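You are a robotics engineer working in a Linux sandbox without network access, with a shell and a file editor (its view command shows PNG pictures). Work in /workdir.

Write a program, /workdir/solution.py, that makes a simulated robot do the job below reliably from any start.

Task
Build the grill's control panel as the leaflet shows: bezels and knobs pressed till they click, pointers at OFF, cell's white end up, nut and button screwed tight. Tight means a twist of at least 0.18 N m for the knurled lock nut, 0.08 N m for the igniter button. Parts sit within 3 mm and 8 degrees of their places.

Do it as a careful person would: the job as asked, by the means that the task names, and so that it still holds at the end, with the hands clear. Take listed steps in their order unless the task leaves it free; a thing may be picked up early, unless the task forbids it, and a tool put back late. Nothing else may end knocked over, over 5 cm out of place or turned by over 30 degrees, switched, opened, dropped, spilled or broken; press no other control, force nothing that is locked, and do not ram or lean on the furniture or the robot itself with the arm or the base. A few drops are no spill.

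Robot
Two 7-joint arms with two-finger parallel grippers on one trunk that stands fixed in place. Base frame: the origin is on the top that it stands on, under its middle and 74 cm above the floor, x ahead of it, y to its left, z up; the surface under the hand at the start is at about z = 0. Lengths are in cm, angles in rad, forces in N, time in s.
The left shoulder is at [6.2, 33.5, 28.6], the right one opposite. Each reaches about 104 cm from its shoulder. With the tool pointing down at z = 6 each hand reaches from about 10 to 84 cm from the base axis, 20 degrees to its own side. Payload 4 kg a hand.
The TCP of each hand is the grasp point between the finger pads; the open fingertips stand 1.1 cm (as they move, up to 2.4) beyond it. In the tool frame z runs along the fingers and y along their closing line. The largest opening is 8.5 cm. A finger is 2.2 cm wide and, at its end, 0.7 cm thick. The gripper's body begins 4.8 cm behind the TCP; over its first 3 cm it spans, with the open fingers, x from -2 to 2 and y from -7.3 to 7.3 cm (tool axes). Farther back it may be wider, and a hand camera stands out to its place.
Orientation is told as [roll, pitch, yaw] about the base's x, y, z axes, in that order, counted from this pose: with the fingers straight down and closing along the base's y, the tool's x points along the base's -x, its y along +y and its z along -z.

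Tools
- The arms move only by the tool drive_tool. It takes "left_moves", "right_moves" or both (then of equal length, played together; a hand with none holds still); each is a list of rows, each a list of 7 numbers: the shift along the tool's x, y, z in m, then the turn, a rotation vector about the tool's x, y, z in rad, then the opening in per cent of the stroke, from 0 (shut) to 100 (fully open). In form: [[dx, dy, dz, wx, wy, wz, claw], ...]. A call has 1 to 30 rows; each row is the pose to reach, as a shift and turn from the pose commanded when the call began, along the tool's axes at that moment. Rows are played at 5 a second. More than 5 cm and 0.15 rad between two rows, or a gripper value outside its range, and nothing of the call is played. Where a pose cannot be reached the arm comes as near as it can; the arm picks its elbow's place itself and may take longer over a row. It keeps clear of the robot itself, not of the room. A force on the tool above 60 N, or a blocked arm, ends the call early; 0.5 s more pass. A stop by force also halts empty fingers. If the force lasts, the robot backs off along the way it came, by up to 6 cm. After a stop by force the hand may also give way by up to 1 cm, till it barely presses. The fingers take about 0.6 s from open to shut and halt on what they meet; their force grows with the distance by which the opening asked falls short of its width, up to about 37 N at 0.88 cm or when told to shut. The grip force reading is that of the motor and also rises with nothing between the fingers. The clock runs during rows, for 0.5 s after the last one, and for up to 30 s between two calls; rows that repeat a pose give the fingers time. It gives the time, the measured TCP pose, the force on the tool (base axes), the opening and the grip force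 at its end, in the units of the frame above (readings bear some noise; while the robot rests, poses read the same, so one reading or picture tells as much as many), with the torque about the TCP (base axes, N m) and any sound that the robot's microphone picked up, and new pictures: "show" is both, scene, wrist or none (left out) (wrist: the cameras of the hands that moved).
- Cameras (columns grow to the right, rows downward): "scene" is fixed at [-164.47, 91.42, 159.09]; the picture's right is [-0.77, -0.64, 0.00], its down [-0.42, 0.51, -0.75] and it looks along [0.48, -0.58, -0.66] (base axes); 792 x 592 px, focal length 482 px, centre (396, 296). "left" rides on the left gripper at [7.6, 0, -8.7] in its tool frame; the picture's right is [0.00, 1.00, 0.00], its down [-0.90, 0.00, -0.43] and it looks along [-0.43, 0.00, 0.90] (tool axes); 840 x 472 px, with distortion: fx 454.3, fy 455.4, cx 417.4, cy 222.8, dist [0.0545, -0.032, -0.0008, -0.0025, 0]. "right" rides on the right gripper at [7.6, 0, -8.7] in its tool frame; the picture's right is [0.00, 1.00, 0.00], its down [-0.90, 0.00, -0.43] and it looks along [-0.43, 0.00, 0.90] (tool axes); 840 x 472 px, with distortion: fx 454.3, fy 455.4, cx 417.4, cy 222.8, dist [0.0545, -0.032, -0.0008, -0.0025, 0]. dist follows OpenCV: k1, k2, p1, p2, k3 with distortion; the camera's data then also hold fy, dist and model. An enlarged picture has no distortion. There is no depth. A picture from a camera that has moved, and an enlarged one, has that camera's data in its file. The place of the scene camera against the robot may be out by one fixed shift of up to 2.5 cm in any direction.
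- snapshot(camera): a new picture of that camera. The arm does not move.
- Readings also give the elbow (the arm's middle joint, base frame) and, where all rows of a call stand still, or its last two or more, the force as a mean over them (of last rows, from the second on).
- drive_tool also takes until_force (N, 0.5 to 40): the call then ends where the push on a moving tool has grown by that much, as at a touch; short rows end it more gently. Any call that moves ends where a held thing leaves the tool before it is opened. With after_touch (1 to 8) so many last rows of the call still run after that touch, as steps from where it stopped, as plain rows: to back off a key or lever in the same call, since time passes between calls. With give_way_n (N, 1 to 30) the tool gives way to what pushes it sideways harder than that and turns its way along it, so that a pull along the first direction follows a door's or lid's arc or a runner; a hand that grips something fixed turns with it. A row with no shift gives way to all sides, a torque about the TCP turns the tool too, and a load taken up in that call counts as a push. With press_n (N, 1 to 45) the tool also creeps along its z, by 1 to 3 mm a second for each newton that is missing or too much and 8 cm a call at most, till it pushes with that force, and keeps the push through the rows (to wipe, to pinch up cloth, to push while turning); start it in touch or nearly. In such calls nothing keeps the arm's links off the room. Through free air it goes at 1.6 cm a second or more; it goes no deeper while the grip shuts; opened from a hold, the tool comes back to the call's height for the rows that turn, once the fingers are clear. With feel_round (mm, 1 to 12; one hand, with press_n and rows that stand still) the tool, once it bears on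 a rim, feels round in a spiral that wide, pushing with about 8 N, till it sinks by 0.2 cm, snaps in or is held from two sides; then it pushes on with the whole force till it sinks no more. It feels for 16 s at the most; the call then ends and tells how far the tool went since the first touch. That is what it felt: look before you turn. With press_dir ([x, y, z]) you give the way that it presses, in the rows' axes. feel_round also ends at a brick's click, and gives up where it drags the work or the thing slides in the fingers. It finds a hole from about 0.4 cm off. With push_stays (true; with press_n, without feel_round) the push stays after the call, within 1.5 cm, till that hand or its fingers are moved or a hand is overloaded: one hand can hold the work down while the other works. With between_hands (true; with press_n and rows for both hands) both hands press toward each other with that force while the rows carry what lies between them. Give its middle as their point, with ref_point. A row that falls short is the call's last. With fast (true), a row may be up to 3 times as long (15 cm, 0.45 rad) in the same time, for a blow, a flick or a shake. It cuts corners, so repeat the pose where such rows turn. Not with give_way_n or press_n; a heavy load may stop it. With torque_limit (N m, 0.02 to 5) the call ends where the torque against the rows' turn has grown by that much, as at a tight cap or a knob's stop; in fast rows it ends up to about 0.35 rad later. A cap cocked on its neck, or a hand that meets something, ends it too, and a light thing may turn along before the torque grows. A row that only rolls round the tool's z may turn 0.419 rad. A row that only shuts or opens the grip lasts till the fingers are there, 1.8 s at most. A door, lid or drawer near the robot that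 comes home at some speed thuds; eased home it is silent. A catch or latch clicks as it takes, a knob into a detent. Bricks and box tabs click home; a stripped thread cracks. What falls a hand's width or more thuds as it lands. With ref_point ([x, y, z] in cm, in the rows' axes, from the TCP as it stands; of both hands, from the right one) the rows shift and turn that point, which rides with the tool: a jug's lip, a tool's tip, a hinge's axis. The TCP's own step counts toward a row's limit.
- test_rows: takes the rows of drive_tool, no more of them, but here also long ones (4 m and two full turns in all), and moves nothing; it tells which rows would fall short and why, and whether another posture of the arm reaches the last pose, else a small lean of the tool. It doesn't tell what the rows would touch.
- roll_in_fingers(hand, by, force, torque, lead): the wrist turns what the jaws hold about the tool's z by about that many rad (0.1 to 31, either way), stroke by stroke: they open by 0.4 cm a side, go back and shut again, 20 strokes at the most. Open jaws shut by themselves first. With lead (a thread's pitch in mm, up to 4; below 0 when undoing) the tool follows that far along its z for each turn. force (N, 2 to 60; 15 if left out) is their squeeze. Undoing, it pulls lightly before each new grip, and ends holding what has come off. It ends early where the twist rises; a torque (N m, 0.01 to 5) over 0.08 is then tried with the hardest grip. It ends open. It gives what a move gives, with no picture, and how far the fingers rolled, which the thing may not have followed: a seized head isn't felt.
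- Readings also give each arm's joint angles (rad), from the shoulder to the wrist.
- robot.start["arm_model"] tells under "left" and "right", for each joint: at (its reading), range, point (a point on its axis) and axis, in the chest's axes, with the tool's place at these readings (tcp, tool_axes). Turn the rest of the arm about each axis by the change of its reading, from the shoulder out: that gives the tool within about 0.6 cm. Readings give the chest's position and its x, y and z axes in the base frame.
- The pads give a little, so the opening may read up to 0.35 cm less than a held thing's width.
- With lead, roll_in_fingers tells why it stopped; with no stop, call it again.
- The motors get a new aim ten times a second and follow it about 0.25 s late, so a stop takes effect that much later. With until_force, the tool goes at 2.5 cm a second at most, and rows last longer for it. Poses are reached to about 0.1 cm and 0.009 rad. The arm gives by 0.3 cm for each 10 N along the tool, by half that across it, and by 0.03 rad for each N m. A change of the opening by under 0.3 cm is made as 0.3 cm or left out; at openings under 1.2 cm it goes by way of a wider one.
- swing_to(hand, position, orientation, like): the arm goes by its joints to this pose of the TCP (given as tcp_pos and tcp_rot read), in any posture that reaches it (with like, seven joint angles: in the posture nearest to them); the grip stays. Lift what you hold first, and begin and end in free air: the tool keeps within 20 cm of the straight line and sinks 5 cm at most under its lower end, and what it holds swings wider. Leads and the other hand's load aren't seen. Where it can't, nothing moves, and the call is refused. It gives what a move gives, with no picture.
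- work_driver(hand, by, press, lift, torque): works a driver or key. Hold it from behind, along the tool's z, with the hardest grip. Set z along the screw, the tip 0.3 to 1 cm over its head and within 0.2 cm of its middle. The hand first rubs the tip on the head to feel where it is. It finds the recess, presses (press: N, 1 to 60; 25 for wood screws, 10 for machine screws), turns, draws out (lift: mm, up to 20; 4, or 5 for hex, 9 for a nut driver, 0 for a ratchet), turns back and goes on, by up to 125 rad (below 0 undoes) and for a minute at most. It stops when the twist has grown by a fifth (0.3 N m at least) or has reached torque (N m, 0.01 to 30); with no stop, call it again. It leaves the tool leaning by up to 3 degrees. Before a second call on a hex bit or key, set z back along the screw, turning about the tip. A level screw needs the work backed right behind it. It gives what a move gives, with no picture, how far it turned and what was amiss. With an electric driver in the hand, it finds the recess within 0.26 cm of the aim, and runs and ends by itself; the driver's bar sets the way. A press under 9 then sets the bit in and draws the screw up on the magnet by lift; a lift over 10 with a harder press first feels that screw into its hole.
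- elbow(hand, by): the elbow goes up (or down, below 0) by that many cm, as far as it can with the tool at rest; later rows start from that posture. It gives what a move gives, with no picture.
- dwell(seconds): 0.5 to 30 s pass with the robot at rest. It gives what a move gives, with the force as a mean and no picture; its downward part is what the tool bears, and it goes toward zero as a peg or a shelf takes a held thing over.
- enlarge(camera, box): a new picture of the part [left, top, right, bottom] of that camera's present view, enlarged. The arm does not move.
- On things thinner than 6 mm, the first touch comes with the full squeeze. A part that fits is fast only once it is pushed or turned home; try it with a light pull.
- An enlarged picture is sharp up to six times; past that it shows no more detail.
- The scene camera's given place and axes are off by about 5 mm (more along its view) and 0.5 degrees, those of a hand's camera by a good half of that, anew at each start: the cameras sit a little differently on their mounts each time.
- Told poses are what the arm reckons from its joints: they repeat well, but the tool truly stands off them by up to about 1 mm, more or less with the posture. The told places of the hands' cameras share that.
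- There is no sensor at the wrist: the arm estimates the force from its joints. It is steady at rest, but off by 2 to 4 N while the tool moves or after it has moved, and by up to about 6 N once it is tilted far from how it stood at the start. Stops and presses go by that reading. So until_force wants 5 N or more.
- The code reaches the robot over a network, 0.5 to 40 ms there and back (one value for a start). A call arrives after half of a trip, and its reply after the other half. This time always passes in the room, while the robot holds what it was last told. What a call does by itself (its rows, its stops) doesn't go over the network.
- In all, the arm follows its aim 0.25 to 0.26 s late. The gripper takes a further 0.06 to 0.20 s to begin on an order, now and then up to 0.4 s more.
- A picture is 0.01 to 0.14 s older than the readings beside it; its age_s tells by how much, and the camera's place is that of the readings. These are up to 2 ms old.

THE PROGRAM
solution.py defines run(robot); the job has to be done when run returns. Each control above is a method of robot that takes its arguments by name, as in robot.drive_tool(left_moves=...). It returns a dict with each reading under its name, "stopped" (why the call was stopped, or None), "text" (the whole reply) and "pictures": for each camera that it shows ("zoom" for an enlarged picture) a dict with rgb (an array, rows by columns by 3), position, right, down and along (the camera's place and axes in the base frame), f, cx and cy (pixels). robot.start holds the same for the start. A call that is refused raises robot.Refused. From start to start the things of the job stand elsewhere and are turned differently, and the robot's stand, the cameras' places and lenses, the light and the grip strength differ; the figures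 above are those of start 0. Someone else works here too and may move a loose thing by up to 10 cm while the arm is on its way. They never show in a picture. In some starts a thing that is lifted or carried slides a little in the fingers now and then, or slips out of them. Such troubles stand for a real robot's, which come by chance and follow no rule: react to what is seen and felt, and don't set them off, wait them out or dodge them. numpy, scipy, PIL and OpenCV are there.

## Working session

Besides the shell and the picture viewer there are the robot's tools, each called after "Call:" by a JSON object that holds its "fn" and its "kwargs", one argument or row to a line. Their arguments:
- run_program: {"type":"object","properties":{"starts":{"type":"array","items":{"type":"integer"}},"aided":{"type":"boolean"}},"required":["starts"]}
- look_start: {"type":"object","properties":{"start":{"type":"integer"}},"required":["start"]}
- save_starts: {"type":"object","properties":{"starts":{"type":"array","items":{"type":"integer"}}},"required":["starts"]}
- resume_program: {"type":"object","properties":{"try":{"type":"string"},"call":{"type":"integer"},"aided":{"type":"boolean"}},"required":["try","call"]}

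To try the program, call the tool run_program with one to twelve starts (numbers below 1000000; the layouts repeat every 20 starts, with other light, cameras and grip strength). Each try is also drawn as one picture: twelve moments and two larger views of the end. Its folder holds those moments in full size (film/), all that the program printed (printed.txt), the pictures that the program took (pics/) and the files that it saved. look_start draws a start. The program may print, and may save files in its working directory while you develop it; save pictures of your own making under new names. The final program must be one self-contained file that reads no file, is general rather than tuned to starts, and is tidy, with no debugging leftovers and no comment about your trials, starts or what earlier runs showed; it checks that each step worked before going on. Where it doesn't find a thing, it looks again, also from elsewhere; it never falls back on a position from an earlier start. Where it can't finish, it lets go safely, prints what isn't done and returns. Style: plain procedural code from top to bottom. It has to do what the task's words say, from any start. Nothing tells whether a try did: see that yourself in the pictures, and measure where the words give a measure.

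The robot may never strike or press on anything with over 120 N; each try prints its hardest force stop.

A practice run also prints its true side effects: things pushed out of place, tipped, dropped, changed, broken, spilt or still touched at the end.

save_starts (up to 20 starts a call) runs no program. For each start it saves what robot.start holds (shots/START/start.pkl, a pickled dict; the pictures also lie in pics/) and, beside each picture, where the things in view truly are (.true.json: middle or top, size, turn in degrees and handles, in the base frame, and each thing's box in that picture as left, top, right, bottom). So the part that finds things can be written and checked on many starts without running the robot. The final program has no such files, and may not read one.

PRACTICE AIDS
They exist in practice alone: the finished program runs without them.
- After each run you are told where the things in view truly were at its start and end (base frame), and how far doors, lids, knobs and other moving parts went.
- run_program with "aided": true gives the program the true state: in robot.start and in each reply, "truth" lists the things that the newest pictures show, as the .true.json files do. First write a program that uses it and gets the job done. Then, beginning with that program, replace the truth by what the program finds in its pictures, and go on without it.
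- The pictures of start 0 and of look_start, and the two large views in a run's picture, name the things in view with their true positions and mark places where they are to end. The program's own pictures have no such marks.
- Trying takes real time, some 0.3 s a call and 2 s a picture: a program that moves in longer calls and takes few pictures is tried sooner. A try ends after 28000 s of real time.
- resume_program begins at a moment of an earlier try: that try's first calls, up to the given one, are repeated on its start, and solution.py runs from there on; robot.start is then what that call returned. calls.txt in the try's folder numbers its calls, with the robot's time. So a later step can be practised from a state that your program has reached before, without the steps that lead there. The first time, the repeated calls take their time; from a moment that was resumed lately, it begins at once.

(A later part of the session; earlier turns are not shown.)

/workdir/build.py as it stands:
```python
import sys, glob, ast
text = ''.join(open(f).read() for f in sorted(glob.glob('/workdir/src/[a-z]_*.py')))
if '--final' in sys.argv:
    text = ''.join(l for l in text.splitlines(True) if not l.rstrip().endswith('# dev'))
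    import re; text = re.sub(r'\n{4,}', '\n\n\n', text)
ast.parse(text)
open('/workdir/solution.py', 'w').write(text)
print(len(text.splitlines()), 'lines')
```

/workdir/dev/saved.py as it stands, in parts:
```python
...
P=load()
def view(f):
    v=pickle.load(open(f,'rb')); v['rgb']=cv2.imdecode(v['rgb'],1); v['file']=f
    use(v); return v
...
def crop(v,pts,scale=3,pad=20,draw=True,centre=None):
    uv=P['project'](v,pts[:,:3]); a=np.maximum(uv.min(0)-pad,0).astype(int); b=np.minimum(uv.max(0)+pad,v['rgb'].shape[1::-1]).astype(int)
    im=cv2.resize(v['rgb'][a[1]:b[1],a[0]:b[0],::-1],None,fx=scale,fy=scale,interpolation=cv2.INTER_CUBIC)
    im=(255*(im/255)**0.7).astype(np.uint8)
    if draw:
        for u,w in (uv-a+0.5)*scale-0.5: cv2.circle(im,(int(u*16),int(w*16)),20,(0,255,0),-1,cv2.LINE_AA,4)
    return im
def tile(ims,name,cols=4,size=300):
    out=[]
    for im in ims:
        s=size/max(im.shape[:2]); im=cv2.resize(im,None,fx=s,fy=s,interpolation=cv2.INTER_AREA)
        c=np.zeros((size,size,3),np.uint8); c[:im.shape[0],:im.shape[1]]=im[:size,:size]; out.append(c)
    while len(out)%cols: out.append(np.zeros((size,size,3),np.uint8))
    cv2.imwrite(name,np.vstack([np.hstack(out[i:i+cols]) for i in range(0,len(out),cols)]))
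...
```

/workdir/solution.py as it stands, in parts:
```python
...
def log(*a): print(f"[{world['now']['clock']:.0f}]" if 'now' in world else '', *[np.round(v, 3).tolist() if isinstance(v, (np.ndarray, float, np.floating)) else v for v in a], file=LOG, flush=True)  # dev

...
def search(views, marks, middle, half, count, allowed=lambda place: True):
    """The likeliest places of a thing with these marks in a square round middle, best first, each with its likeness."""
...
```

```bash
cd /workdir && cut -c1-210 runs/036_start89/log.txt | grep -v "rolled" | head -70; python3 dev/resume.py 035_start87 522.5 2
```

```text
[984]    fallen? cell [53.0, -9.265, 0.0] 0.714 [53.596, -6.038, 0.624] tilt 1.546 [18, 18, 18]
[984]    fallen? cell [53.314, -6.527, 0.0] 0.367 [53.182, -9.652, 0.693] tilt 1.592 [18, 18, 18]
[984]    fallen? cell [52.88, -8.828, 0.0] 0.711 [53.595, -6.038, 0.623] tilt 1.546 [18, 18, 18]
[984] found fallen cell 0.714 [53.301, -8.52, 0.686] []
[1018] choose cell (0, 0) right at [53.125, -10.009, -2.779, -1.689] yaw 3.024 pitch 0.5 w 5.0 cost -22.079 relay end [45.166, -24.405, 2.724, 2.618, 0.0]
[1022]   sight fallen 0.697 [0.04, 0.081, -0.002] []
[1030]   grip 5.03 36.9 [0.007, -0.024, 0.052, -0.001, -0.003] [-1.4, 0.9, 5.0]
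[1034]   held [-0.123, -0.036, -0.007] 0.0 -0.004 [0.846, 0.809]
[1041]   put down [0.028, 0.003, -0.047, 0.009, -0.002]
[1044] choose cell (0, 0) right at [45.971, -21.983, 0.0, 2.674] yaw 2.674 pitch 0 w 1.4 cost 4.667  end [27.036, -16.065, 10.306, 3.14, 0.0]
[1046]   sight cell None [0.0, 0.262] False
[1049]   truth []
[1151]    fallen? cell [45.149, -22.376, 0.0] 0.771 [45.519, -21.869, 0.66] tilt 1.551 [18, 18, 18]
[1151]    fallen? cell [44.16, -24.375, 0.0] 0.812 [45.52, -21.866, 0.67] tilt 1.554 [18, 18, 18]
[1151]    fallen? cell [44.088, -24.396, 0.0] 0.77 [45.519, -21.868, 0.659] tilt 1.55 [18, 18, 18]
[1151] found fallen cell 0.812 [44.33, -24.064, 0.713] []
[1188] choose cell (0, 0) right at [43.616, -25.383, -2.787, -2.067] yaw 1.075 pitch -0.15 w 1.4 cost -34.52 relay end [46.747, -34.057, 4.831, 1.833, 1.15]
[1192]   sight fallen 0.66 [0.014, -0.017, -0.047] []
[1200]   grip 1.4 36.8 [0.091, -0.026, -0.012, -0.001, -0.002] [-0.4, -1.5, -0.1]
[1202]   STOP right stopped in row 5 (right hand): the held thing left the tool; the commanded pose is now the [42.96, -26.5, 10.11, 1.068, -0.152] [42.851, -26.763, 12.041, 1.068, -0.15]
[1202]   DROPPED cell [42.96, -26.5, 10.11, 1.068, -0.152]
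[1205]   truth []
[1307]    fallen? cell [43.4, -25.542, 0.0] 0.752 [44.795, -22.951, 0.623] tilt 1.555 [18, 18, 18]
[1307]    fallen? cell [44.445, -23.597, 0.0] 0.728 [44.794, -22.955, 0.594] tilt 1.549 [18, 18, 18]
[1307]    fallen? cell [44.314, -23.546, 0.0] 0.751 [44.794, -22.951, 0.624] tilt 1.556 [18, 18, 18]
[1307] found fallen cell 0.752 [43.585, -25.139, 0.662] []
[1344] choose cell (0, 0) right at [42.859, -26.451, -2.8, -2.076] yaw 1.066 pitch -0.15 w 1.4 cost -33.301 relay end [46.739, -34.026, 4.841, 1.833, 1.15]
[1348]   sight fallen 0.662 [0.036, -0.021, -0.027] []
[1356]   grip 1.36 37.6 [-0.026, 0.142, 0.088, -0.004, 0.0] [1.2, -1.6, -0.2]
[1362]   held [-0.245, -0.017, -0.006] 0.0 0.001 [0.81, 0.823]
[1369]   put down [-0.022, -0.036, -0.092, -0.005, 0.0]
[1371] choose cell (0, 0) right at [47.036, -35.135, 0.0, -0.331] yaw 1.24 pitch 0 w 1.4 cost 4.667  end [27.036, -16.065, 10.306, 2.093, 0.0]
[1376]   sight cell None [0.0, 0.145] False
[1379]   truth []
[1478]    fallen? cell [47.139, -36.776, 0.0] 0.691 [47.086, -35.776, 0.574] tilt 1.548 [18, 18, 18]
[1478]    fallen? cell [48.072, -38.738, 0.0] 0.692 [47.083, -35.779, 0.567] tilt 1.546 [18, 18, 18]
[1478]    fallen? cell [48.177, -38.643, 0.0] 0.697 [47.085, -35.78, 0.568] tilt 1.546 [18, 18, 18]
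[1478] found fallen cell 0.697 [47.931, -38.131, 0.63] []
[1511] choose cell (0, 0) right at [48.439, -39.542, -2.8, -1.225] yaw 1.916 pitch -0.5 w 1.4 cost -37.638 relay end [55.88, -55.059, 4.778, 2.094, 1.046]
[1516]   sight fallen 0.659 [0.024, 0.024, 0.023] []
[1524]   grip 1.36 36.5 [-0.008, -0.028, 0.023, -0.003, -0.003] [-1.3, 0.4, 0.8]
[1530]    posture right [55.88, -55.0, 13.73, 2.103, 1.04] [0.763, 1.093, 1.154, 2.166, -0.089, -0.171, -1.161]
[1530]   held [-0.132, -0.008, -0.002] -0.0 -0.0 [0.607, 0.602]
[1536]   put down [0.039, 0.055, 0.017, -0.006, -0.007]
[1546] choose cell (0, 0) right at [57.0, -57.0, 0.0, 5.2] yaw 7.033 pitch 0 w 1.4 cost 4.955  end [27.036, -16.065, 10.306, 1.831, 0.0]
[1551]   sight cell [57.003, -57.22, 0.0, -1.083] [0.991, 0.718] 
[1559]   grip 1.4 36.8 [0.037, 0.05, -0.006, 0.003, 0.0] [-0.1, -0.3, 0.1]
[1566]   held [-0.17, -0.069, -0.002] 0.0 0.0 [0.718, 0.806]
[1575]   lowered [0.032, 0.016, 0.752, -0.002, 0.002] [-0.1, -0.7, -0.1]
[1577]   seated cell 0.546 [-0.057, 0.059, 0.0, 0.0] 
[1592] choose button (0, 0) left at [64.116, 18.247, 0.0, 0.0] yaw 1.047 pitch 0 w 2.85 cost 2.634  end [27.049, -16.046, 10.483, 0.26, 0.0]
[1596]   sight button [64.211, 18.354, 0.0, -0.0] [1.0, 0.75] 
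[1604]   grip 2.89 36.6 [0.049, -0.024, -0.013, -0.0, -0.005] [-0.8, 1.6, -1.0]
[1610]   held [-0.003, -0.02, 0.001] -0.0 0.0 [0.77, 0.761]
[1617]   lowered [0.016, 0.037, 0.639, 0.003, 0.004] [-1.3, 0.5, -0.2]
[1774]   seated button 0.696 [-0.003, -0.052, 0.0, 0.0] 
[1774] END 0 left
1711 lines
try 035_start87 call 306 world /workdir/runs/035_start87/w00522.5.pkl
```

Call:
{"fn": "resume_program", "kwargs": {
  "try": "035_start87",
  "call": 306
}}

```text
start 87: the program ran to its end; ended at 614 s after 60 calls; force stops 0; side effects: none; picture: runs/037_start87/film.png
truly, at the start (base frame, cm): control panel middle [45.3, -6.4, 1.7], turned -91.0 degrees; gas valve middle [43.4, 28.4, 3.2], turned -147.0 degrees; gas valve middle [68.8, 26.8, 3.2], turned -111.0 degrees; gas valve middle [18.4, 41.4, 3.2], turned 97.0 degrees; igniter module middle [63.1, 18.8, 3.7], turned 147.0 degrees; igniter cell middle [38.4, 29.4, 2.5], turned 57.0 degrees; knob bezel middle [34.2, -37.1, 0.7], turned -103.0 degrees; control knob middle [34.9, -47.4, 1.6], turned -121.0 degrees; knob bezel middle [42.6, -35.6, 0.7], turned 102.0 degrees; control knob middle [42.6, -44.5, 1.6], turned 22.0 degrees; knob bezel middle [59.5, -34.6, 0.7], turned 97.0 degrees; control knob middle [59.1, -42.7, 1.6], turned -156.0 degrees; knurled lock nut middle [47.3, 40.4, 0.5], turned -117.0 degrees; igniter button middle [63.2, 32.4, 1.3], turned -113.0 degrees; leaflet middle [63.1, -6.4, 13.3], turned -90.0 degrees; kebab skewer middle [30.1, 47.1, 9.1], turned -90.0 degrees
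truly, at the end (base frame, cm): control panel middle [30.0, -5.9, 6.5], turned -90.0 degrees; gas valve middle [31.2, 12.5, 5.2], turned -90.0 degrees; gas valve middle [31.2, -14.6, 5.2], turned -90.0 degrees; gas valve middle [31.2, 2.5, 5.2], turned -90.0 degrees; igniter module middle [27.0, -6.1, 4.9], turned 90.0 degrees; igniter cell middle [38.4, 29.4, 2.5], turned 57.0 degrees; knob bezel middle [34.2, -37.1, 0.7], turned -103.0 degrees; control knob middle [34.9, -47.4, 1.6], turned -121.0 degrees; knob bezel middle [42.6, -35.6, 0.7], turned 102.0 degrees; knob bezel middle [59.5, -34.6, 0.7], turned 97.0 degrees; control knob middle [59.1, -42.7, 1.6], turned -156.0 degrees; knurled lock nut middle [47.3, 40.4, 0.5], turned -117.0 degrees; igniter button middle [63.2, 32.4, 1.3], turned -113.0 degrees; leaflet middle [63.1, -6.4, 13.3], turned -90.0 degrees; kebab skewer middle [25.1, 56.1, 9.1], turned -90.0 degrees; kebab skewer middle [25.1, 51.4, 9.1], turned -90.0 degrees
```

```bash
cd /workdir && python3 build.py && cp solution.py bak/solution_037.py && python3 - <<'E'
import glob,re,collections
picks=collections.Counter(); drops=collections.Counter(); slid=collections.Counter(); ns=0
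for f in sorted(glob.glob('runs/02[3-9]*/log.txt')+glob.glob('runs/03[25]*/log.txt')):
    L=open(f).read().splitlines(); kind=None; p=collections.Counter(); d=collections.Counter(); s=collections.Counter()
    for l in L:
        m=re.search(r'choose (\w+)',l)
        if m: kind=m.group(1)
        if '  grip ' in l: p[kind]+=1
        if 'DROPPED' in l: d[kind]+=1
        if 'SLID' in l: s[kind]+=1
    if d or s:
        ns+=1; picks+=p; drops+=d; slid+=s
        if d['panel'] or s['panel']: print(f,d,s)
print(ns); 
for k in picks: print(k,picks[k],drops[k],slid[k])
E
grep -h -A4 "choose panel" runs/03[25]*/log.txt | grep "held\|grip" | cut -c1-150
```

```text
1711 lines
runs/027_start1/log.txt Counter({'valve': 2, 'module': 1, 'panel': 1}) Counter()
runs/027_start13/log.txt Counter({'valve': 2, 'module': 1, 'panel': 1}) Counter({'panel': 2})
runs/027_start2/log.txt Counter({'valve': 2, 'module': 1, 'panel': 1}) Counter()
runs/027_start5/log.txt Counter({'valve': 2, 'module': 1, 'panel': 1}) Counter()
runs/029_start76/log.txt Counter() Counter({'panel': 1})
runs/029_start77/log.txt Counter({'valve': 1, 'panel': 1}) Counter()
runs/029_start78/log.txt Counter({'module': 3}) Counter({'panel': 1})
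37
valve 280 45 14
module 79 23 2
panel 32 5 4
nut 28 4 0
cell 38 8 0
button 20 2 0
bezel 100 5 2
knob 96 6 0
[413]   grip 0.27 34.6 [0.069, 0.003, -0.02, 0.001, -0.007] [2.0, 0.1, -0.2]
[417]   held [0.012, -0.019, 0.104] 0.0 -0.001 [0.919, 0.885]
[459]   grip 0.29 36.8 [0.024, -0.122, 0.04, -0.001, -0.002] [0.0, -0.2, 0.8]
[463]   held [0.005, -0.01, 0.05] 0.0 0.001 [0.799, 0.825]
[466]   grip 0.29 41.2 [0.009, -0.004, 0.01, 0.003, -0.002] [0.3, -2.3, 0.6]
[470]   held [0.11, -0.019, 0.048] -0.0 0.003 [0.621, 0.643]
[442]   grip 0.29 41.8 [-0.021, 0.017, -0.04, 0.001, -0.005] [0.7, -0.1, -0.7]
[446]   held [0.093, -0.014, 0.207] 0.004 -0.001 [0.649, 0.831]
[656]   grip 0.3 34.1 [0.004, 0.032, -0.06, -0.0, 0.002] [0.4, 1.1, 1.4]
[660]   held [0.066, -0.059, 0.099] 0.0 0.001 [0.875, 0.931]
[949]   grip 0.27 36.4 [0.063, 0.016, -0.07, -0.003, 0.009] [0.6, -1.8, 1.4]
[953]   held [0.034, -0.049, 0.045] 0.0 0.003 [0.875, 0.737]
[463]   grip 0.26 32.5 [0.043, 0.023, -0.06, -0.002, -0.002] [0.0, -2.2, 0.5]
[467]   held [0.138, 0.02, 0.216] -0.009 0.004 [0.829, 0.936]
[820]   grip 0.26 45.6 [0.001, 0.005, -0.07, -0.001, -0.003] [3.2, 1.2, 2.1]
[824]   held [-0.0, -0.033, 0.182] -0.004 0.0 [0.876, 0.977]
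[406]   grip 0.28 38.4 [0.008, -0.068, 0.02, -0.001, 0.002] [-0.7, 0.4, 0.3]
[410]   held [-0.069, -0.056, 0.056] 0.0 0.002 [0.822, 0.767]
[482]   grip 0.27 32.9 [0.01, 0.06, -0.02, 0.001, 0.0] [0.8, -1.2, 0.5]
[486]   held [0.102, -0.003, -0.01] -0.0 0.0 [0.546, 0.628]
[477]   grip 0.29 32.8 [-0.009, -0.058, -0.04, -0.001, 0.003] [0.9, 0.5, 0.1]
[481]   held [-0.193, 0.117, 0.297] 0.019 -0.003 [0.345, 0.727]
[681]   grip 0.27 36.1 [-0.041, 0.01, 0.04, 0.001, -0.004] [0.5, 3.9, 3.7]
[684]   held [-0.019, 0.044, 0.058] 0.0 -0.001 [0.897, 0.896]
[565]   grip 0.29 32.7 [-0.039, 0.054, -0.04, -0.004, -0.007] [-0.3, -0.2, 0.1]
[569]   held [0.074, -0.009, 0.127] 0.0 -0.001 [0.817, 0.858]
```

```bash
cd /workdir && for r in 029_start77 029_start76 029_start78 027_start13; do echo == $r; sed -n '/choose panel/,/choose nut/p' runs/$r/log.txt | cut -c1-190 | head -28; done
```

```text
== 029_start77
[536] choose panel (0, 0) left at [36.295, 2.907, 0.0, 6.247] yaw 7.818 pitch 0 w 0.3 cost 1.423  end [30.367, 4.048, 9.05, 1.572, 0.0]
[545]   sight panel [36.172, 2.889, -0.0, -0.028] [1.0, 0.566] 
[563]   grip 0.32 38.5 [-0.019, 0.002, 0.08, 0.0, -0.002] [-1.1, 0.9, -1.0]
[564]   STOP left stopped in row 5 (left hand): the held thing left the tool; the commanded pose is now the  [44.53, 2.63, 12.39, 1.55, 0.003] [44.419, 2.658, 17.25, 1.543, 0.0]
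[564]   DROPPED panel [44.53, 2.63, 12.39, 1.55, 0.003]
[567]   truth []
[567] found panel 1.811 [36.294, 2.89, 0.0, -0.011] 
[567] choose panel (0, 0) left at [36.294, 2.89, 0.0, -0.011] yaw 1.559 pitch 0 w 0.3 cost 1.323  end [30.367, 4.048, 9.05, 1.572, 0.0]
[581]   sight panel [36.332, 2.954, 0.0, -0.018] [1.0, 0.545] 
[600]   grip 0.28 38.2 [0.039, 0.016, 0.0, -0.001, -0.003] [-1.3, 0.9, -1.4]
[603]   held [0.065, -0.055, 0.071] 0.0 0.003 [0.764, 0.85]
[613]   lowered [-0.001, -0.046, -0.051, 0.002, -0.002] [-1.5, 0.8, -1.9]
[616]   seated panel 0.673 [-0.121, -0.017, 0.0, 0.001] 
[622] choose nut (0, 0) left at [50.594, 35.281, 0.0, 0.0] yaw 3.927 pitch 0 w 3.35 cost 1.458  end [22.117, 4.039, 8.906, 2.881, 0.0]
== 029_start76
[457] choose panel (0, 0) right at [43.329, -5.915, 0.0, 0.018] yaw 4.731 pitch 0 w 0.3 cost 19.725  end [35.232, -6.012, 9.05, 4.713, 0.0]
[466]   sight panel [43.4, -5.732, -0.0, 0.016] [1.0, 0.688] 
[483]   grip 0.28 35.6 [0.081, 0.02, 0.01, -0.003, 0.0] [-0.7, 0.3, -1.5]
[487]   held [-0.149, -0.085, 0.038] 0.06 0.002 [0.717, 0.865]
[487]   SLID
[489]   held [-0.117, -0.063, 0.18] 0.035 0.0 [0.722, 0.849]
[498]   put down [-0.014, -0.011, -0.162, 0.0, -0.007]
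[500]   NO PLAN [[43.4, -5.8, 0.0, 6.3]]
[541] found panel 1.716 [43.703, -5.921, 0.0, 0.008] 
[579] choose panel (0, 0) right at [43.703, -5.921, 0.0, 0.008] yaw 4.721 pitch 0 w 0.3 cost 17.337  end [35.232, -6.012, 9.05, 4.713, 0.0]
[588]   sight panel [43.458, -5.743, 0.0, 0.009] [1.0, 0.645] 
[605]   grip 0.28 35.6 [-0.047, 0.007, 0.0, -0.0, -0.003] [0.8, 0.0, -0.9]
[609]   held [-0.05, 0.013, -0.017] 0.0 0.002 [0.758, 0.852]
[618]   lowered [0.001, 0.06, 0.017, -0.0, -0.001] [0.8, 0.2, -2.7]
[621]   seated panel 0.854 [-0.036, -0.003, 0.0, -0.006] 
[634] choose nut (0, 0) left at [58.832, 16.386, 0.0, 0.0] yaw 4.712 pitch 0 w 3.35 cost 7.384  end [27.18, -6.024, 8.906, 3.929, 0.0]
== 029_start78
[2536] choose panel (0, 0) right at [41.544, -27.708, 0.0, 0.005] yaw 1.576 pitch 0 w 0.3 cost 0.474  end [35.464, -25.978, 9.05, 1.57, 0.0]
[2544]   sight panel [41.631, -27.736, -0.0, 0.006] [1.0, 0.583] 
[2562]   grip 0.29 31.8 [-0.051, 0.047, 0.01, -0.005, 0.002] [-1.8, 0.7, -0.7]
[2566]   held [-0.009, -0.031, 1.027] -0.009 -0.001 [0.545, 0.734]
[2566]   SLID
[2568]   held [-0.059, -0.038, 1.004] 0.032 0.0 [0.592, 0.764]
[2576]   put down [0.067, 0.098, -0.412, -0.001, -0.003]
[2590] choose panel (0, 0) right at [41.631, -27.783, 0.0, 0.002] yaw 4.714 pitch 0 w 0.3 cost 3.198  end [35.464, -25.978, 9.05, 4.711, 0.0]
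[2598]   sight panel [41.778, -27.683, -0.0, 0.0] [1.0, 0.591] 
[2616]   grip 0.29 31.4 [-0.038, 0.002, 0.0, 0.002, -0.002] [-2.7, 0.6, 0.2]
[2620]   held [-0.044, 0.046, 0.273] -0.021 0.0 [0.721, 0.925]
[2629]   lowered [-0.029, -0.038, -0.221, -0.001, 0.002] [-0.8, 0.0, -2.7]
[2632]   seated panel 0.859 [0.022, 0.035, -0.0, -0.001] 
[2632] choose nut (0, 0) right at [38.54, 5.443, 0.0, 0.0] yaw 4.451 pitch 0 w 3.35 cost 1.858  end [27.214, -25.969, 8.906, 3.926, 0.0]
== 027_start13
[1361] choose panel (0, 0) right at [41.099, 3.318, 0.0, -0.016] yaw 4.696 pitch 0 w 0.3 cost 0.392  end [35.37, 4.111, 9.05, 4.711, 0.0]
[1366]   sight panel [41.088, 3.596, 0.0, -0.017] [1.0, 0.547] ERR [0.09, 0.05, -0.05, 0.0] tilt 0
[1384]   grip 0.29 37.0 [0.033, -0.018, -0.04, 0.001, -0.004] [1.1, 1.0, 0.5]
[1390] INJECTED panel [38.66, 4.16, 17.3, 4.702, -0.002] 5 7
[1390]   DROPPED panel [38.66, 4.16, 17.3, 4.702, -0.002]
[1393]   truth [([47.6, 4.2, 0.8], -88.0, 170)]
[1393] found panel 1.518 [50.135, 4.72, 0.0, 3.213] ERR [5.43, 0.62, 0.85, -3.11] tilt 170
[1409] choose panel (0, 0) right at [50.135, 4.72, 0.0, 3.213] yaw 7.925 pitch 0 w 0.3 cost 0.766  end [35.37, 4.111, 9.05, 4.711, 0.0]
[1418]   sight panel None [1.0, 0.358] False
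[1420]   truth [([47.6, 4.2, 0.8], -88.0, 170)]
[1452] found panel 1.52 [50.672, 4.308, 0.0, 3.177] ERR [5.97, 0.21, 0.85, -3.14] tilt 170
[1492] choose panel (0, 0) left at [50.672, 4.308, 0.0, 3.177] yaw 4.747 pitch 0 w 0.3 cost 0.695  end [35.389, 3.922, 9.05, 1.566, 0.0]
[1501]   sight panel [50.712, 4.186, -0.0, -3.112] [1.0, 0.429] ERR [6.01, 0.09, 0.85, 3.14] tilt 170
[1518]   grip 0.4 38.0 [-0.126, 0.015, 0.18, -0.001, -0.002] [-0.8, -2.2, 4.6]
[1528]   held [0.263, 0.028, -0.062] -0.129 -0.004 [0.53, 0.831] truly [0.134, -5.856, 0.317] 3.133 tilt 174
[1528]   SLID
[1536]   held [0.235, 0.019, 0.007] -0.162 -0.009 [0.589, 0.837] truly [0.159, -5.804, 0.405] 3.131 tilt 171
[1544]   put down [-0.064, -0.03, 0.397, -0.004, 0.001]
[1546] choose panel (0, 0) left at [50.713, 4.168, 0.0, 3.161] yaw 4.731 pitch 0 w 0.3 cost 3.647  end [35.389, 3.922, 9.05, 1.566, 0.0]
[1556]   sight panel [50.925, 4.039, 0.0, -3.126] [1.0, 0.425] ERR [6.02, -0.01, 0.85, 3.14] tilt 170
[1573]   grip 0.43 37.9 [-0.056, -0.067, 0.18, 0.003, -0.002] [-0.5, -0.6, 5.8]
[1583]   held [0.219, 0.035, -0.102] -0.131 -0.003 [0.529, 0.82] truly [0.117, -5.842, 0.284] 3.136 tilt 174
[1583]   SLID
[1591]   held [0.255, 0.029, 0.011] -0.178 -0.008 [0.516, 0.842] truly [0.183, -5.88, 0.315] -3.138 tilt 171
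[1599]   put down [-0.049, 0.028, 0.382, -0.003, 0.003]
[1601] choose panel (0, 0) left at [50.924, 4.105, 0.0, 3.147] yaw 4.718 pitch 0 w 0.3 cost 6.597  end [35.389, 3.922, 9.05, 1.566, 0.0]
[1611]   sight panel None [1.0, 0.416] False
[1613]   truth [([48.0, 4.2, 0.8], -90.0, 170)]
```

Call:
{"fn": "run_program", "kwargs": {
  "starts": [91,92,93,95,96,107,109]
}}

```text
start 91: the program ran to its end; ended at 1987 s after 1114 calls; force stops 0; side effects: none; picture: runs/038_start91/film.png
truly, at the start (base frame, cm): control panel middle [45.2, 9.0, 1.7], turned -90.0 degrees; gas valve middle [44.1, 39.3, 3.2], turned -135.0 degrees; gas valve middle [36.1, 40.7, 3.2], turned -170.0 degrees; gas valve middle [58.2, 40.1, 3.2], turned -43.0 degrees; gas valve middle [28.2, 45.8, 3.2], turned -114.0 degrees; igniter module middle [19.2, 20.1, 3.7], turned -117.0 degrees; igniter cell middle [36.3, 62.8, 2.5], turned 61.0 degrees; knob bezel middle [18.1, -15.9, 0.7], turned -92.0 degrees; control knob middle [18.4, -36.8, 1.6], turned -176.0 degrees; knob bezel middle [24.0, -24.5, 0.7], turned -107.0 degrees; control knob middle [32.1, -35.6, 1.6], turned -118.0 degrees; knob bezel middle [42.5, -26.2, 0.7], turned -63.0 degrees; control knob middle [44.2, -35.1, 1.6], turned 127.0 degrees; knob bezel middle [52.2, -24.1, 0.7], turned 41.0 degrees; control knob middle [63.6, -20.8, 1.6], turned 170.0 degrees; knurled lock nut middle [54.6, 32.9, 0.5], turned -79.0 degrees
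truly, at the end (base frame, cm): control panel middle [29.9, 9.0, 6.5], turned -90.0 degrees; knob bezel middle [29.9, 27.5, 6.6], turned -51.0 degrees; control knob middle [30.0, -9.5, 8.4], turned -90.0 degrees; knob bezel middle [30.0, -9.5, 6.6], turned -93.0 degrees; control knob middle [30.0, 27.5, 8.4], turned -90.0 degrees; knob bezel middle [29.9, 17.5, 6.6], turned -4.0 degrees; control knob middle [30.0, 0.5, 8.4], turned -89.0 degrees; knob bezel middle [30.0, 0.5, 6.6], turned -90.0 degrees; control knob middle [30.0, 17.5, 8.4], turned -90.0 degrees; knurled lock nut middle [27.1, 9.0, 6.8], turned -146.0 degrees; igniter button middle [27.1, 9.0, 8.9], turned -53.0 degrees; kebab skewer middle [25.1, 62.1, 9.1], turned -90.0 degrees; kebab skewer middle [25.1, 66.4, 9.1], turned -90.0 degrees; kebab skewer middle [25.1, 71.1, 9.1], turned -90.0 degrees; kebab skewer middle [30.0, 62.1, 9.1], turned -90.0 degrees; kebab skewer middle [30.1, 66.6, 9.1], turned -90.0 degrees

start 92: the program ran to its end; ended at 4922 s after 2037 calls; force stops 0; side effects: none; picture: runs/038_start92/film.png
truly, at the start (base frame, cm): control panel middle [40.0, 1.5, 1.7], turned -91.0 degrees; gas valve middle [10.9, 4.5, 3.2], turned 92.0 degrees; gas valve middle [16.0, 42.1, 3.2], turned 74.0 degrees; gas valve middle [22.8, 42.7, 3.2], turned 154.0 degrees; igniter module middle [10.7, 13.7, 3.7], turned 132.0 degrees; igniter cell middle [30.8, 42.5, 2.5], turned 112.0 degrees; control knob middle [21.8, -45.2, 1.6], turned -87.0 degrees; knob bezel middle [36.7, -29.3, 0.7], turned -62.0 degrees; control knob middle [33.0, -41.0, 1.6], turned 170.0 degrees; knob bezel middle [56.9, -27.9, 0.7], turned 100.0 degrees; control knob middle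 [42.3, -44.5, 1.6], turned 47.0 degrees; knurled lock nut middle [56.2, 35.7, 0.5], turned 36.0 degrees; igniter button middle [57.0, 44.4, 1.3], turned -174.0 degrees; leaflet middle [59.3, 1.3, 13.3], turned -90.0 degrees; kebab skewer middle [25.1, 57.1, 9.1], turned -90.0 degrees; kebab skewer middle [20.1, 57.1, 9.1], turned -90.0 degrees
truly, at the end (base frame, cm): control panel middle [25.0, 4.1, 6.5], turned -90.0 degrees; gas valve middle [26.2, -4.5, 5.2], turned -90.0 degrees; gas valve middle [26.2, -14.5, 5.2], turned -90.0 degrees; knob bezel middle [25.0, -4.4, 6.6], turned -133.0 degrees; knob bezel middle [25.0, -14.4, 6.6], turned -111.0 degrees; control knob middle [25.0, -14.5, 8.4], turned -89.0 degrees; knob bezel middle [25.0, 22.6, 6.6], turned -23.0 degrees; control knob middle [25.0, 12.5, 8.4], turned -90.0 degrees; knob bezel middle [25.0, 12.6, 6.6], turned 160.0 degrees; control knob middle [25.0, 22.5, 8.4], turned -90.0 degrees; knurled lock nut middle [22.1, 4.0, 6.8], turned -37.0 degrees; igniter button middle [22.1, 4.0, 8.9], turned 115.0 degrees; kebab skewer middle [20.1, 61.4, 9.1], turned -90.0 degrees; kebab skewer middle [20.1, 66.1, 9.1], turned -90.0 degrees; kebab skewer middle [20.1, 57.1, 9.1], turned -90.0 degrees; kebab skewer middle [25.1, 61.6, 9.1], turned -90.0 degrees

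start 93: the program ran to its end; ended at 6882 s after 2346 calls; force stops 0; side effects: none; picture: runs/038_start93/film.png
truly, at the start (base frame, cm): control panel middle [43.9, 3.5, 1.7], turned -91.0 degrees; gas valve middle [52.2, 39.3, 3.2], turned 4.0 degrees; gas valve middle [17.0, 45.5, 3.2], turned 138.0 degrees; gas valve middle [25.2, 40.4, 3.2], turned -48.0 degrees; gas valve middle [43.7, 53.2, 3.2], turned -34.0 degrees; igniter module middle [10.9, 1.8, 3.7], turned 8.0 degrees; igniter cell middle [40.7, 30.0, 2.5], turned -7.0 degrees; knob bezel middle [18.3, -27.1, 0.7], turned -56.0 degrees; control knob middle [23.2, -45.3, 1.6], turned 41.0 degrees; knob bezel middle [33.7, -31.9, 0.7], turned -106.0 degrees; control knob middle [23.1, -36.7, 1.6], turned -110.0 degrees; knob bezel middle [44.9, -37.4, 0.7], turned -22.0 degrees; control knob middle [37.0, -44.4, 1.6], turned 80.0 degrees; knob bezel middle [56.0, -23.4, 0.7], turned 36.0 degrees; control knob middle [54.4, -40.1, 1.6], turned 169.0 degrees; knurled lock nut middle [57.6, 34.0, 0.5], turned 23.0 degrees
truly, at the end (base frame, cm): control panel middle [30.0, 4.0, 6.5], turned -90.0 degrees; gas valve middle [31.2, -14.5, 5.2], turned -90.0 degrees; gas valve middle [31.2, 22.5, 5.2], turned -90.0 degrees; control knob middle [23.2, -45.3, 1.6], turned 41.0 degrees; knob bezel middle [30.0, 22.5, 6.6], turned -45.0 degrees; control knob middle [23.1, -36.7, 1.6], turned -110.0 degrees; knob bezel middle [30.0, 12.5, 6.6], turned 23.0 degrees; control knob middle [37.0, -44.4, 1.6], turned 80.0 degrees; knob bezel middle [46.3, -14.2, 2.8], turned 174.0 degrees; control knob middle [54.4, -40.1, 1.6], turned 169.0 degrees; kebab skewer middle [25.1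, 61.4, 9.1], turned -90.0 degrees; kebab skewer middle [25.1, 66.1, 9.1], turned -90.0 degrees; kebab skewer middle [25.1, 57.1, 9.1], turned -90.0 degrees; kebab skewer middle [30.1, 61.6, 9.1], turned -90.0 degrees; kebab skewer middle [30.1, 65.9, 9.1], turned -90.0 degrees; kebab skewer middle [30.1, 57.1, 9.1], turned -90.0 degrees
Stopped: no bezel could be found and built in
Not done: bezel, knob, knob, knob, knob

start 95: the program ran to its end; ended at 1281 s after 775 calls; force stops 0; side effects: none; picture: runs/038_start95/film.png
truly, at the start (base frame, cm): control panel middle [45.5, -9.3, 1.7], turned -91.0 degrees; gas valve middle [25.9, 27.6, 3.2], turned -19.0 degrees; gas valve middle [36.6, 33.7, 3.2], turned -95.0 degrees; gas valve middle [44.8, 21.9, 3.2], turned 172.0 degrees; igniter module middle [17.5, 3.6, 3.7], turned -12.0 degrees; igniter cell middle [49.7, 23.5, 2.5], turned -161.0 degrees; knob bezel middle [21.0, -43.0, 0.7], turned 3.0 degrees; control knob middle [11.2, -49.9, 1.6], turned 83.0 degrees; knob bezel middle [33.0, -42.0, 0.7], turned -79.0 degrees; control knob middle [16.3, -57.4, 1.6], turned 113.0 degrees; knob bezel middle [41.3, -44.5, 0.7], turned -99.0 degrees; control knob middle [34.7, -53.2, 1.6], turned -170.0 degrees; knob bezel middle [55.9, -39.3, 0.7], turned 74.0 degrees; control knob middle [55.4, -50.0, 1.6], turned -14.0 degrees; knurled lock nut middle [57.1, 26.9, 0.5], turned -57.0 degrees; igniter button middle [49.4, 28.6, 1.3], turned 32.0 degrees
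truly, at the end (base frame, cm): control panel middle [29.9, -11.0, 6.5], turned -90.0 degrees; gas valve middle [31.2, -19.4, 5.2], turned -90.0 degrees; gas valve middle [31.2, -2.5, 5.2], turned -90.0 degrees; gas valve middle [31.2, 7.5, 5.2], turned -90.0 degrees; knob bezel middle [30.0, -29.5, 6.6], turned 124.0 degrees; control knob middle [30.0, -29.5, 8.4], turned -90.0 degrees; control knob middle [30.0, 7.5, 8.4], turned -90.0 degrees; control knob middle [30.0, -19.4, 8.4], turned -89.0 degrees; knob bezel middle [30.0, -19.5, 6.6], turned 134.0 degrees; control knob middle [30.0, -2.5, 8.4], turned -90.0 degrees; knurled lock nut middle [27.1, -11.0, 6.8], turned -114.0 degrees; igniter button middle [27.1, -11.0, 8.9], turned -28.0 degrees; kebab skewer middle [25.1, 46.4, 9.1], turned -90.0 degrees; kebab skewer middle [25.1, 42.1, 9.1], turned -90.0 degrees; rub tin middle [7.5, -80.5, 0.8], turned -6.0 degrees; smoking chips carton middle [21.5, -81.0, 0.8], turned 5.0 degrees

start 96: the program ran to its end; ended at 1458 s after 864 calls; force stops 0; side effects: none; picture: runs/038_start96/film.png
truly, at the start (base frame, cm): control panel middle [46.4, -5.8, 1.7], turned -89.0 degrees; gas valve middle [49.6, 23.0, 3.2], turned -4.0 degrees; gas valve middle [11.4, 17.7, 3.2], turned 132.0 degrees; gas valve middle [28.0, 37.7, 3.2], turned -62.0 degrees; igniter module middle [20.5, 24.6, 3.7], turned -173.0 degrees; igniter cell middle [41.2, 22.0, 2.5], turned 68.0 degrees; knob bezel middle [18.8, -24.6, 0.7], turned -51.0 degrees; knob bezel middle [29.9, -37.6, 0.7], turned -104.0 degrees; control knob middle [23.4, -52.1, 1.6], turned 26.0 degrees; knob bezel middle [41.6, -35.9, 0.7], turned -82.0 degrees; control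 knob middle [39.2, -46.0, 1.6], turned -84.0 degrees; knob bezel middle [54.7, -41.7, 0.7], turned -12.0 degrees; control knob middle [53.3, -52.2, 1.6], turned -113.0 degrees; knurled lock nut middle [58.8, 16.4, 0.5], turned -140.0 degrees; igniter button middle [67.1, 22.7, 1.3], turned -142.0 degrees; leaflet middle [64.4, -8.9, 13.3], turned -88.0 degrees
truly, at the end (base frame, cm): control panel middle [30.0, -6.0, 6.5], turned -90.0 degrees; gas valve middle [31.2, 2.5, 5.2], turned -90.0 degrees; gas valve middle [31.2, -24.4, 5.2], turned -90.0 degrees; gas valve middle [31.2, -14.5, 5.2], turned -90.0 degrees; knob bezel middle [30.0, -24.5, 6.6], turned 9.0 degrees; control knob middle [30.0, -24.4, 8.4], turned -90.0 degrees; knob bezel middle [30.0, -14.5, 6.6], turned -44.0 degrees; control knob middle [30.0, -14.5, 8.4], turned -90.0 degrees; knob bezel middle [30.0, 2.5, 6.7], turned 19.0 degrees; control knob middle [30.0, 2.5, 8.4], turned -89.0 degrees; knob bezel middle [30.0, 12.5, 6.6], turned 79.0 degrees; control knob middle [30.0, 12.5, 8.4], turned -90.0 degrees; knurled lock nut middle [27.1, -6.0, 6.8], turned 167.0 degrees; igniter button middle [27.1, -6.0, 8.9], turned -168.0 degrees; kebab skewer middle [25.1, 56.1, 9.1], turned -90.0 degrees; kebab skewer middle [25.1, 51.4, 9.1], turned -90.0 degrees

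start 107: the program ran to its end; ended at 1944 s after 1074 calls; force stops 0; side effects: none; picture: runs/038_start107/film.png
truly, at the start (base frame, cm): control panel middle [45.3, -6.4, 1.7], turned -91.0 degrees; gas valve middle [43.4, 28.4, 3.2], turned -147.0 degrees; gas valve middle [68.8, 26.8, 3.2], turned -111.0 degrees; gas valve middle [18.4, 41.4, 3.2], turned 97.0 degrees; gas valve middle [20.0, 29.9, 3.2], turned -170.0 degrees; igniter module middle [63.1, 18.8, 3.7], turned 147.0 degrees; igniter cell middle [38.4, 29.4, 2.5], turned 57.0 degrees; knob bezel middle [21.6, -43.1, 0.7], turned 58.0 degrees; control knob middle [23.7, -52.8, 1.6], turned 155.0 degrees; knob bezel middle [34.2, -37.1, 0.7], turned -103.0 degrees; control knob middle [34.9, -47.4, 1.6], turned -121.0 degrees; knob bezel middle [42.6, -35.6, 0.7], turned 102.0 degrees; control knob middle [42.6, -44.5, 1.6], turned 22.0 degrees; knob bezel middle [59.5, -34.6, 0.7], turned 97.0 degrees; control knob middle [59.1, -42.7, 1.6], turned -156.0 degrees; knurled lock nut middle [47.3, 40.4, 0.5], turned -117.0 degrees
truly, at the end (base frame, cm): control panel middle [30.0, -6.0, 6.5], turned -90.0 degrees; gas valve middle [31.2, 12.6, 5.2], turned -90.0 degrees; gas valve middle [31.2, -14.5, 5.2], turned -90.0 degrees; gas valve middle [31.2, 2.5, 5.2], turned -90.0 degrees; knob bezel middle [29.9, -24.5, 6.6], turned 118.0 degrees; control knob middle [30.0, -14.5, 8.4], turned -90.0 degrees; knob bezel middle [30.0, 12.5, 6.6], turned -44.0 degrees; knob bezel middle [30.0, 2.5, 6.6], turned -153.0 degrees; control knob middle [30.0, -24.5, 8.4], turned -88.0 degrees; knob bezel middle [30.0, -14.5, 6.6], turned 43.0 degrees; knurled lock nut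 middle [27.1, -6.0, 6.8], turned 174.0 degrees; igniter button middle [27.1, -6.0, 8.9], turned -171.0 degrees; kebab skewer middle [25.1, 56.1, 9.1], turned -90.0 degrees; kebab skewer middle [25.1, 51.4, 9.1], turned -90.0 degrees; kebab skewer middle [30.1, 55.9, 9.1], turned -90.0 degrees; kebab skewer middle [25.1, 47.1, 9.1], turned -90.0 degrees

start 109: the program ran to its end; ended at 1337 s after 789 calls; force stops 0; side effects: none; picture: runs/038_start109/film.png
truly, at the start (base frame, cm): control panel middle [45.8, -18.1, 1.7], turned -90.0 degrees; gas valve middle [21.1, -9.3, 3.2], turned 134.0 degrees; gas valve middle [42.6, 27.1, 3.2], turned -54.0 degrees; gas valve middle [4.2, 8.3, 3.2], turned -162.0 degrees; gas valve middle [31.6, 25.6, 3.2], turned -125.0 degrees; igniter module middle [8.6, -0.2, 3.7], turned 103.0 degrees; igniter cell middle [51.1, 23.2, 2.5], turned -2.0 degrees; knob bezel middle [22.4, -47.7, 0.7], turned 123.0 degrees; control knob middle [5.8, -45.0, 1.6], turned 94.0 degrees; knob bezel middle [32.2, -46.9, 0.7], turned -98.0 degrees; knob bezel middle [40.9, -50.4, 0.7], turned -78.0 degrees; control knob middle [33.2, -60.3, 1.6], turned 156.0 degrees; knob bezel middle [50.2, -50.4, 0.7], turned 62.0 degrees; control knob middle [42.4, -59.6, 1.6], turned 162.0 degrees; knurled lock nut middle [57.9, 11.6, 0.5], turned 167.0 degrees; igniter button middle [64.3, 18.4, 1.3], turned 108.0 degrees
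truly, at the end (base frame, cm): control panel middle [30.0, -16.0, 6.5], turned -90.0 degrees; gas valve middle [31.2, -24.5, 5.2], turned -90.0 degrees; gas valve middle [31.2, 2.5, 5.2], turned -90.0 degrees; gas valve middle [31.2, -7.5, 5.2], turned -90.0 degrees; knob bezel middle [30.0, -34.5, 6.6], turned -147.0 degrees; control knob middle [30.0, -34.5, 8.4], turned -90.0 degrees; knob bezel middle [30.0, 2.5, 6.6], turned 23.0 degrees; control knob middle [30.0, -7.4, 8.4], turned -91.0 degrees; knob bezel middle [30.0, -24.5, 6.6], turned 11.0 degrees; control knob middle [30.0, -24.5, 8.4], turned -89.0 degrees; knob bezel middle [30.0, -7.5, 6.6], turned 152.0 degrees; control knob middle [30.0, 2.5, 8.4], turned -88.0 degrees; knurled lock nut middle [27.1, -16.0, 6.8], turned 113.0 degrees; igniter button middle [27.1, -16.0, 8.9], turned 53.0 degrees; kebab skewer middle [25.1, 46.1, 9.1], turned -90.0 degrees; kebab skewer middle [30.1, 45.9, 9.1], turned -90.0 degrees
```

```bash
cd /workdir; for s in 91 92 93 95 96 107 109; do echo "== $s: $(grep -c '  grip' runs/038_start$s/log.txt) picks, drops: $(grep DROPPED runs/038_start$s/log.txt | awk '{printf "%s ", $3}') slid $(grep -c SLID runs/038_start$s/log.txt); $(tail -1 runs/038_start$s/log.txt); $(cat runs/038_start$s/printed.txt | head -3)"; done; sed -n '/choose bezel/,$p' runs/038_start93/log.txt | grep -v "fallen? \|   test" | cut -c1-200 | head -120
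```

```text
== 91: 27 picks, drops: cell bezel knob knob  slid 1; [1987] END 0 left; 
== 92: 31 picks, drops: valve valve valve valve valve  slid 1; [4922] END 0 left; 
== 93: 21 picks, drops: valve valve valve bezel  slid 1; [6882] END 5 left; Stopped: no bezel could be found and built in
Not done: bezel, knob, knob, knob, knob
== 95: 20 picks, drops:  slid 0; [1281] END 0 left; 
== 96: 22 picks, drops:  slid 1; [1458] END 0 left; 
== 107: 26 picks, drops: valve bezel  slid 0; [1944] END 0 left; 
== 109: 20 picks, drops:  slid 0; [1337] END 0 left; 
[1237] choose bezel (2.9, 18.5) right at [33.538, -31.841, 0.0, 0.0] yaw 1.309 pitch 0 w 5.7 cost 2.223  end [29.874, 22.523, 8.419, 2.357, 0.0]
[1240]   sight bezel [33.669, -31.885, -0.0, 0.0] [1.0, 0.426] 
[1248]   grip 5.53 43.0 [0.051, 0.025, 0.041, 0.0, -0.005] [-0.1, -1.4, -1.4]
[1254]   held [-0.152, 0.024, -0.003] 0.0 -0.0 [0.548, 0.532]
[1262]   lowered [0.038, 0.011, 0.133, 0.0, -0.002] [-0.1, -1.2, -0.7]
[1263]   press 14 [0.01, 0.08, -0.03, 0.0, -0.003]
[1265]   press 22 [0.01, 0.1, -0.04, -0.002, -0.003]
[1273]   on top -0.101
[1275] heard: snap
[1275]   press top 30 -0.231
[1276]   STOP right stopped in row 1 (right hand): the held thing left the tool; the commanded pose is now the [29.95, 22.35, 10.44, 2.358, 0.0] [30.01, 22.47, 12.601, 2.358, 0.0]
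[1279]   seated bezel 0.441 [0.073, -0.091, -0.0, -0.0] 
[1279] choose bezel (2.9, 8.5) right at [55.924, -23.359, 0.0, 0.0] yaw 1.309 pitch 0 w 5.7 cost 0.028  end [29.877, 12.523, 8.419, 2.357, 0.0]
[1285]   sight bezel [55.931, -23.375, 0.0, 0.0] [1.0, 0.407] 
[1293]   grip 5.6 43.7 [-0.021, 0.005, 0.001, 0.0, -0.002] [1.4, -1.7, -1.1]
[1297] heard: thud
[1297]   STOP right stopped in row 10 (right hand): the held thing left the tool; the commanded pose is now th [42.18, -4.42, 14.88, 1.867, 0.006] [29.877, 12.523, 14.919, 2.357, 0.0]
[1297]   DROPPED bezel [42.18, -4.42, 14.88, 1.867, 0.006]
[1300]   truth []
[1406] found fallen bezel 0.416 [38.046, -14.016, 1.312] []
[1438] choose bezel (2.9, 8.5) right at [37.821, -14.019, -0.27, 0.0] yaw 2.88 pitch -0.75 w 5.7 cost -20.868 relay end [46.108, -15.573, 3.012, 4.712, 1.15]
[1443]   sight fallen 0.693 [0.092, 0.012, 0.04] []
[1451]   grip 5.8 44.0 [-0.035, 0.04, 0.013, -0.004, 0.008] [1.0, -1.9, -2.4]
[1459]    posture right [46.1, -15.53, 12.11, 4.702, 1.152] [-0.99, 1.513, -1.332, 1.936, 0.412, 0.62, 1.396]
[1459]   held [-0.064, -0.017, -0.007] 0.0 -0.0 [0.578, 0.597]
[1466]   put down [-0.05, -0.028, -0.188, -0.007, -0.003]
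[1477] choose bezel (2.9, 8.5) right at [44.908, -37.394, 0.0, 0.0] yaw 2.88 pitch 0 w 5.7 cost 0.028  end [29.877, 12.523, 8.419, 3.666, 0.0]
[1480]   sight bezel [44.95, -37.373, 0.0, -0.0] [1.0, 0.451] 
[1489]   grip 5.68 43.6 [-0.0, -0.007, 0.021, 0.0, -0.005] [0.5, -1.7, -2.0]
[1495]   held [-0.014, 0.002, 0.001] -0.0 -0.0 [0.563, 0.573]
[1502]   lowered [-0.02, 0.027, 0.119, 0.0, -0.005] [-0.1, -1.6, 0.3]
[1504]   press 14 [0.05, 0.03, -0.02, 0.0, 0.001]
[1506] heard: snap
[1506]   press 22 [0.04, -0.01, -0.11, -0.002, 0.001]
[1509]   seated bezel 0.425 [0.012, 0.072, -0.0, 0.0] 
[1509] choose bezel (2.9, -8.5) right at [46.012, -15.01, 0.0, 3.015] yaw 3.015 pitch 0 w 5.7 cost 0.028  end [29.883, -4.477, 8.419, 2.88, 0.0]
[1513]   sight bezel None [0.353, 0.136] False
[1516]   truth []
[2064] found fallen bezel 0.356 [32.123, -12.19, 4.259] []
[2092] choose bezel (2.9, -8.5) left at [18.027, -27.071, 0.0, 0.0] yaw 2.88 pitch 0 w 5.7 cost 3.064  end [30.06, -4.581, 8.419, 2.88, 0.0]
[2098]   sight bezel [18.417, -27.191, -0.0, -0.0] [0.994, 0.465] 
[2105]   grip 5.64 43.7 [-0.007, 0.011, -0.029, 0.001, 0.0] [-0.4, 0.3, -0.2]
[2110]   held [-0.084, 0.03, -0.002] 0.0 -0.0 [0.582, 0.578]
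[2118]   lowered [-0.02, 0.062, 0.122, 0.0, 0.002] [0.0, 0.0, -1.1]
[2120]   press 14 [0.01, -0.06, -0.08, -0.002, -0.002]
[2121] heard: snap
[2121]   press 22 [-0.03, -0.04, -0.17, -0.001, -0.006]
[2125]   seated bezel 0.409 [-0.026, 0.003, 0.0, 0.0] 
[2125]   NO PLAN [[31.9, -12.2, 3.6, -3.1]]
[4109]   NO PLAN []
[6308] found fallen bezel 0.403 [31.999, 9.538, 1.159] []
[6308]   NO PLAN [[32.1, 9.5, -0.1, 0.0]]
[6859] found fallen bezel 0.414 [32.132, -9.59, 4.271] []
[6859]   NO PLAN [[32.2, -9.6, 3.6, 0.0]]
[6882] END 5 left
```

```bash
cd /workdir && ls runs/038_start93 | grep -n "sight_fallen\|sight_bezel\|held_bezel\|close_bezel" | head -24; cat > /tmp/v13.py <<'E'
import sys; sys.path.insert(0,'/workdir/dev')
from saved import *
import re
fs=sorted(glob.glob('runs/038_start93/v*.pkl')); k=[i for i,f in enumerate(fs) if 'sight_fallen' in f][-1]
ims=[]
for f in fs[k-3:k+2]:
    v=view(f); c=[38,-14,1] if 'held' not in f else v['tool'][:3]
    ims.append(crop(v,P['ring'](5,0)[:,:3]+c,draw=False)); print(f)
for f in fs[k+2:]:
    v=view(f)
    uv=P['project'](v,np.array([[46.3,-14.2,2.8]]))
    if P['shown'](v,uv).all() and len(ims)<12 and (np.linalg.norm(v['position']-[46.3,-14.2,2.8])<35 or len(ims)>8): ims.append(crop(v,P['ring'](5,0)[:,:3]+[46.3,-14.2,2.8],draw=False)); print(f,v['position'].round())
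tile(ims,'/tmp/b93.png',4,330)
E
python3 /tmp/v13.py
```

```text
55:v047_sight_fallen.pkl
77:v069_sight_bezel.pkl
78:v070_held_bezel.pkl
80:v072_sight_bezel.pkl
91:v083_close_bezel.pkl
92:v084_close_bezel.pkl
93:v085_close_bezel.pkl
94:v086_sight_fallen.pkl
95:v087_held_bezel.pkl
96:v088_sight_bezel.pkl
97:v089_held_bezel.pkl
99:v091_sight_bezel.pkl
111:v103_close_bezel.pkl
112:v104_close_bezel.pkl
113:v105_close_bezel.pkl
114:v106_close_bezel.pkl
115:v107_close_bezel.pkl
116:v108_close_bezel.pkl
117:v109_close_bezel.pkl
118:v110_close_bezel.pkl
119:v111_close_bezel.pkl
120:v112_close_bezel.pkl
121:v113_close_bezel.pkl
122:v114_close_bezel.pkl
runs/038_start93/v083_close_bezel.pkl
runs/038_start93/v084_close_bezel.pkl
runs/038_start93/v085_close_bezel.pkl
runs/038_start93/v086_sight_fallen.pkl
runs/038_start93/v087_held_bezel.pkl
runs/038_start93/v091_sight_bezel.pkl [ 54. -16.  20.]
runs/038_start93/v092_dropped_bezel.pkl [ 53. -16.  35.]
runs/038_start93/v103_close_bezel.pkl [ 46. -22.  27.]
runs/038_start93/v104_close_bezel.pkl [ 53. -11.  27.]
runs/038_start93/v105_close_bezel.pkl [ 40. -10.  27.]
runs/038_start93/v106_close_bezel.pkl [ 63. -26.  27.]
runs/038_start93/v110_close_bezel.pkl [ 14. -13.  27.]
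```

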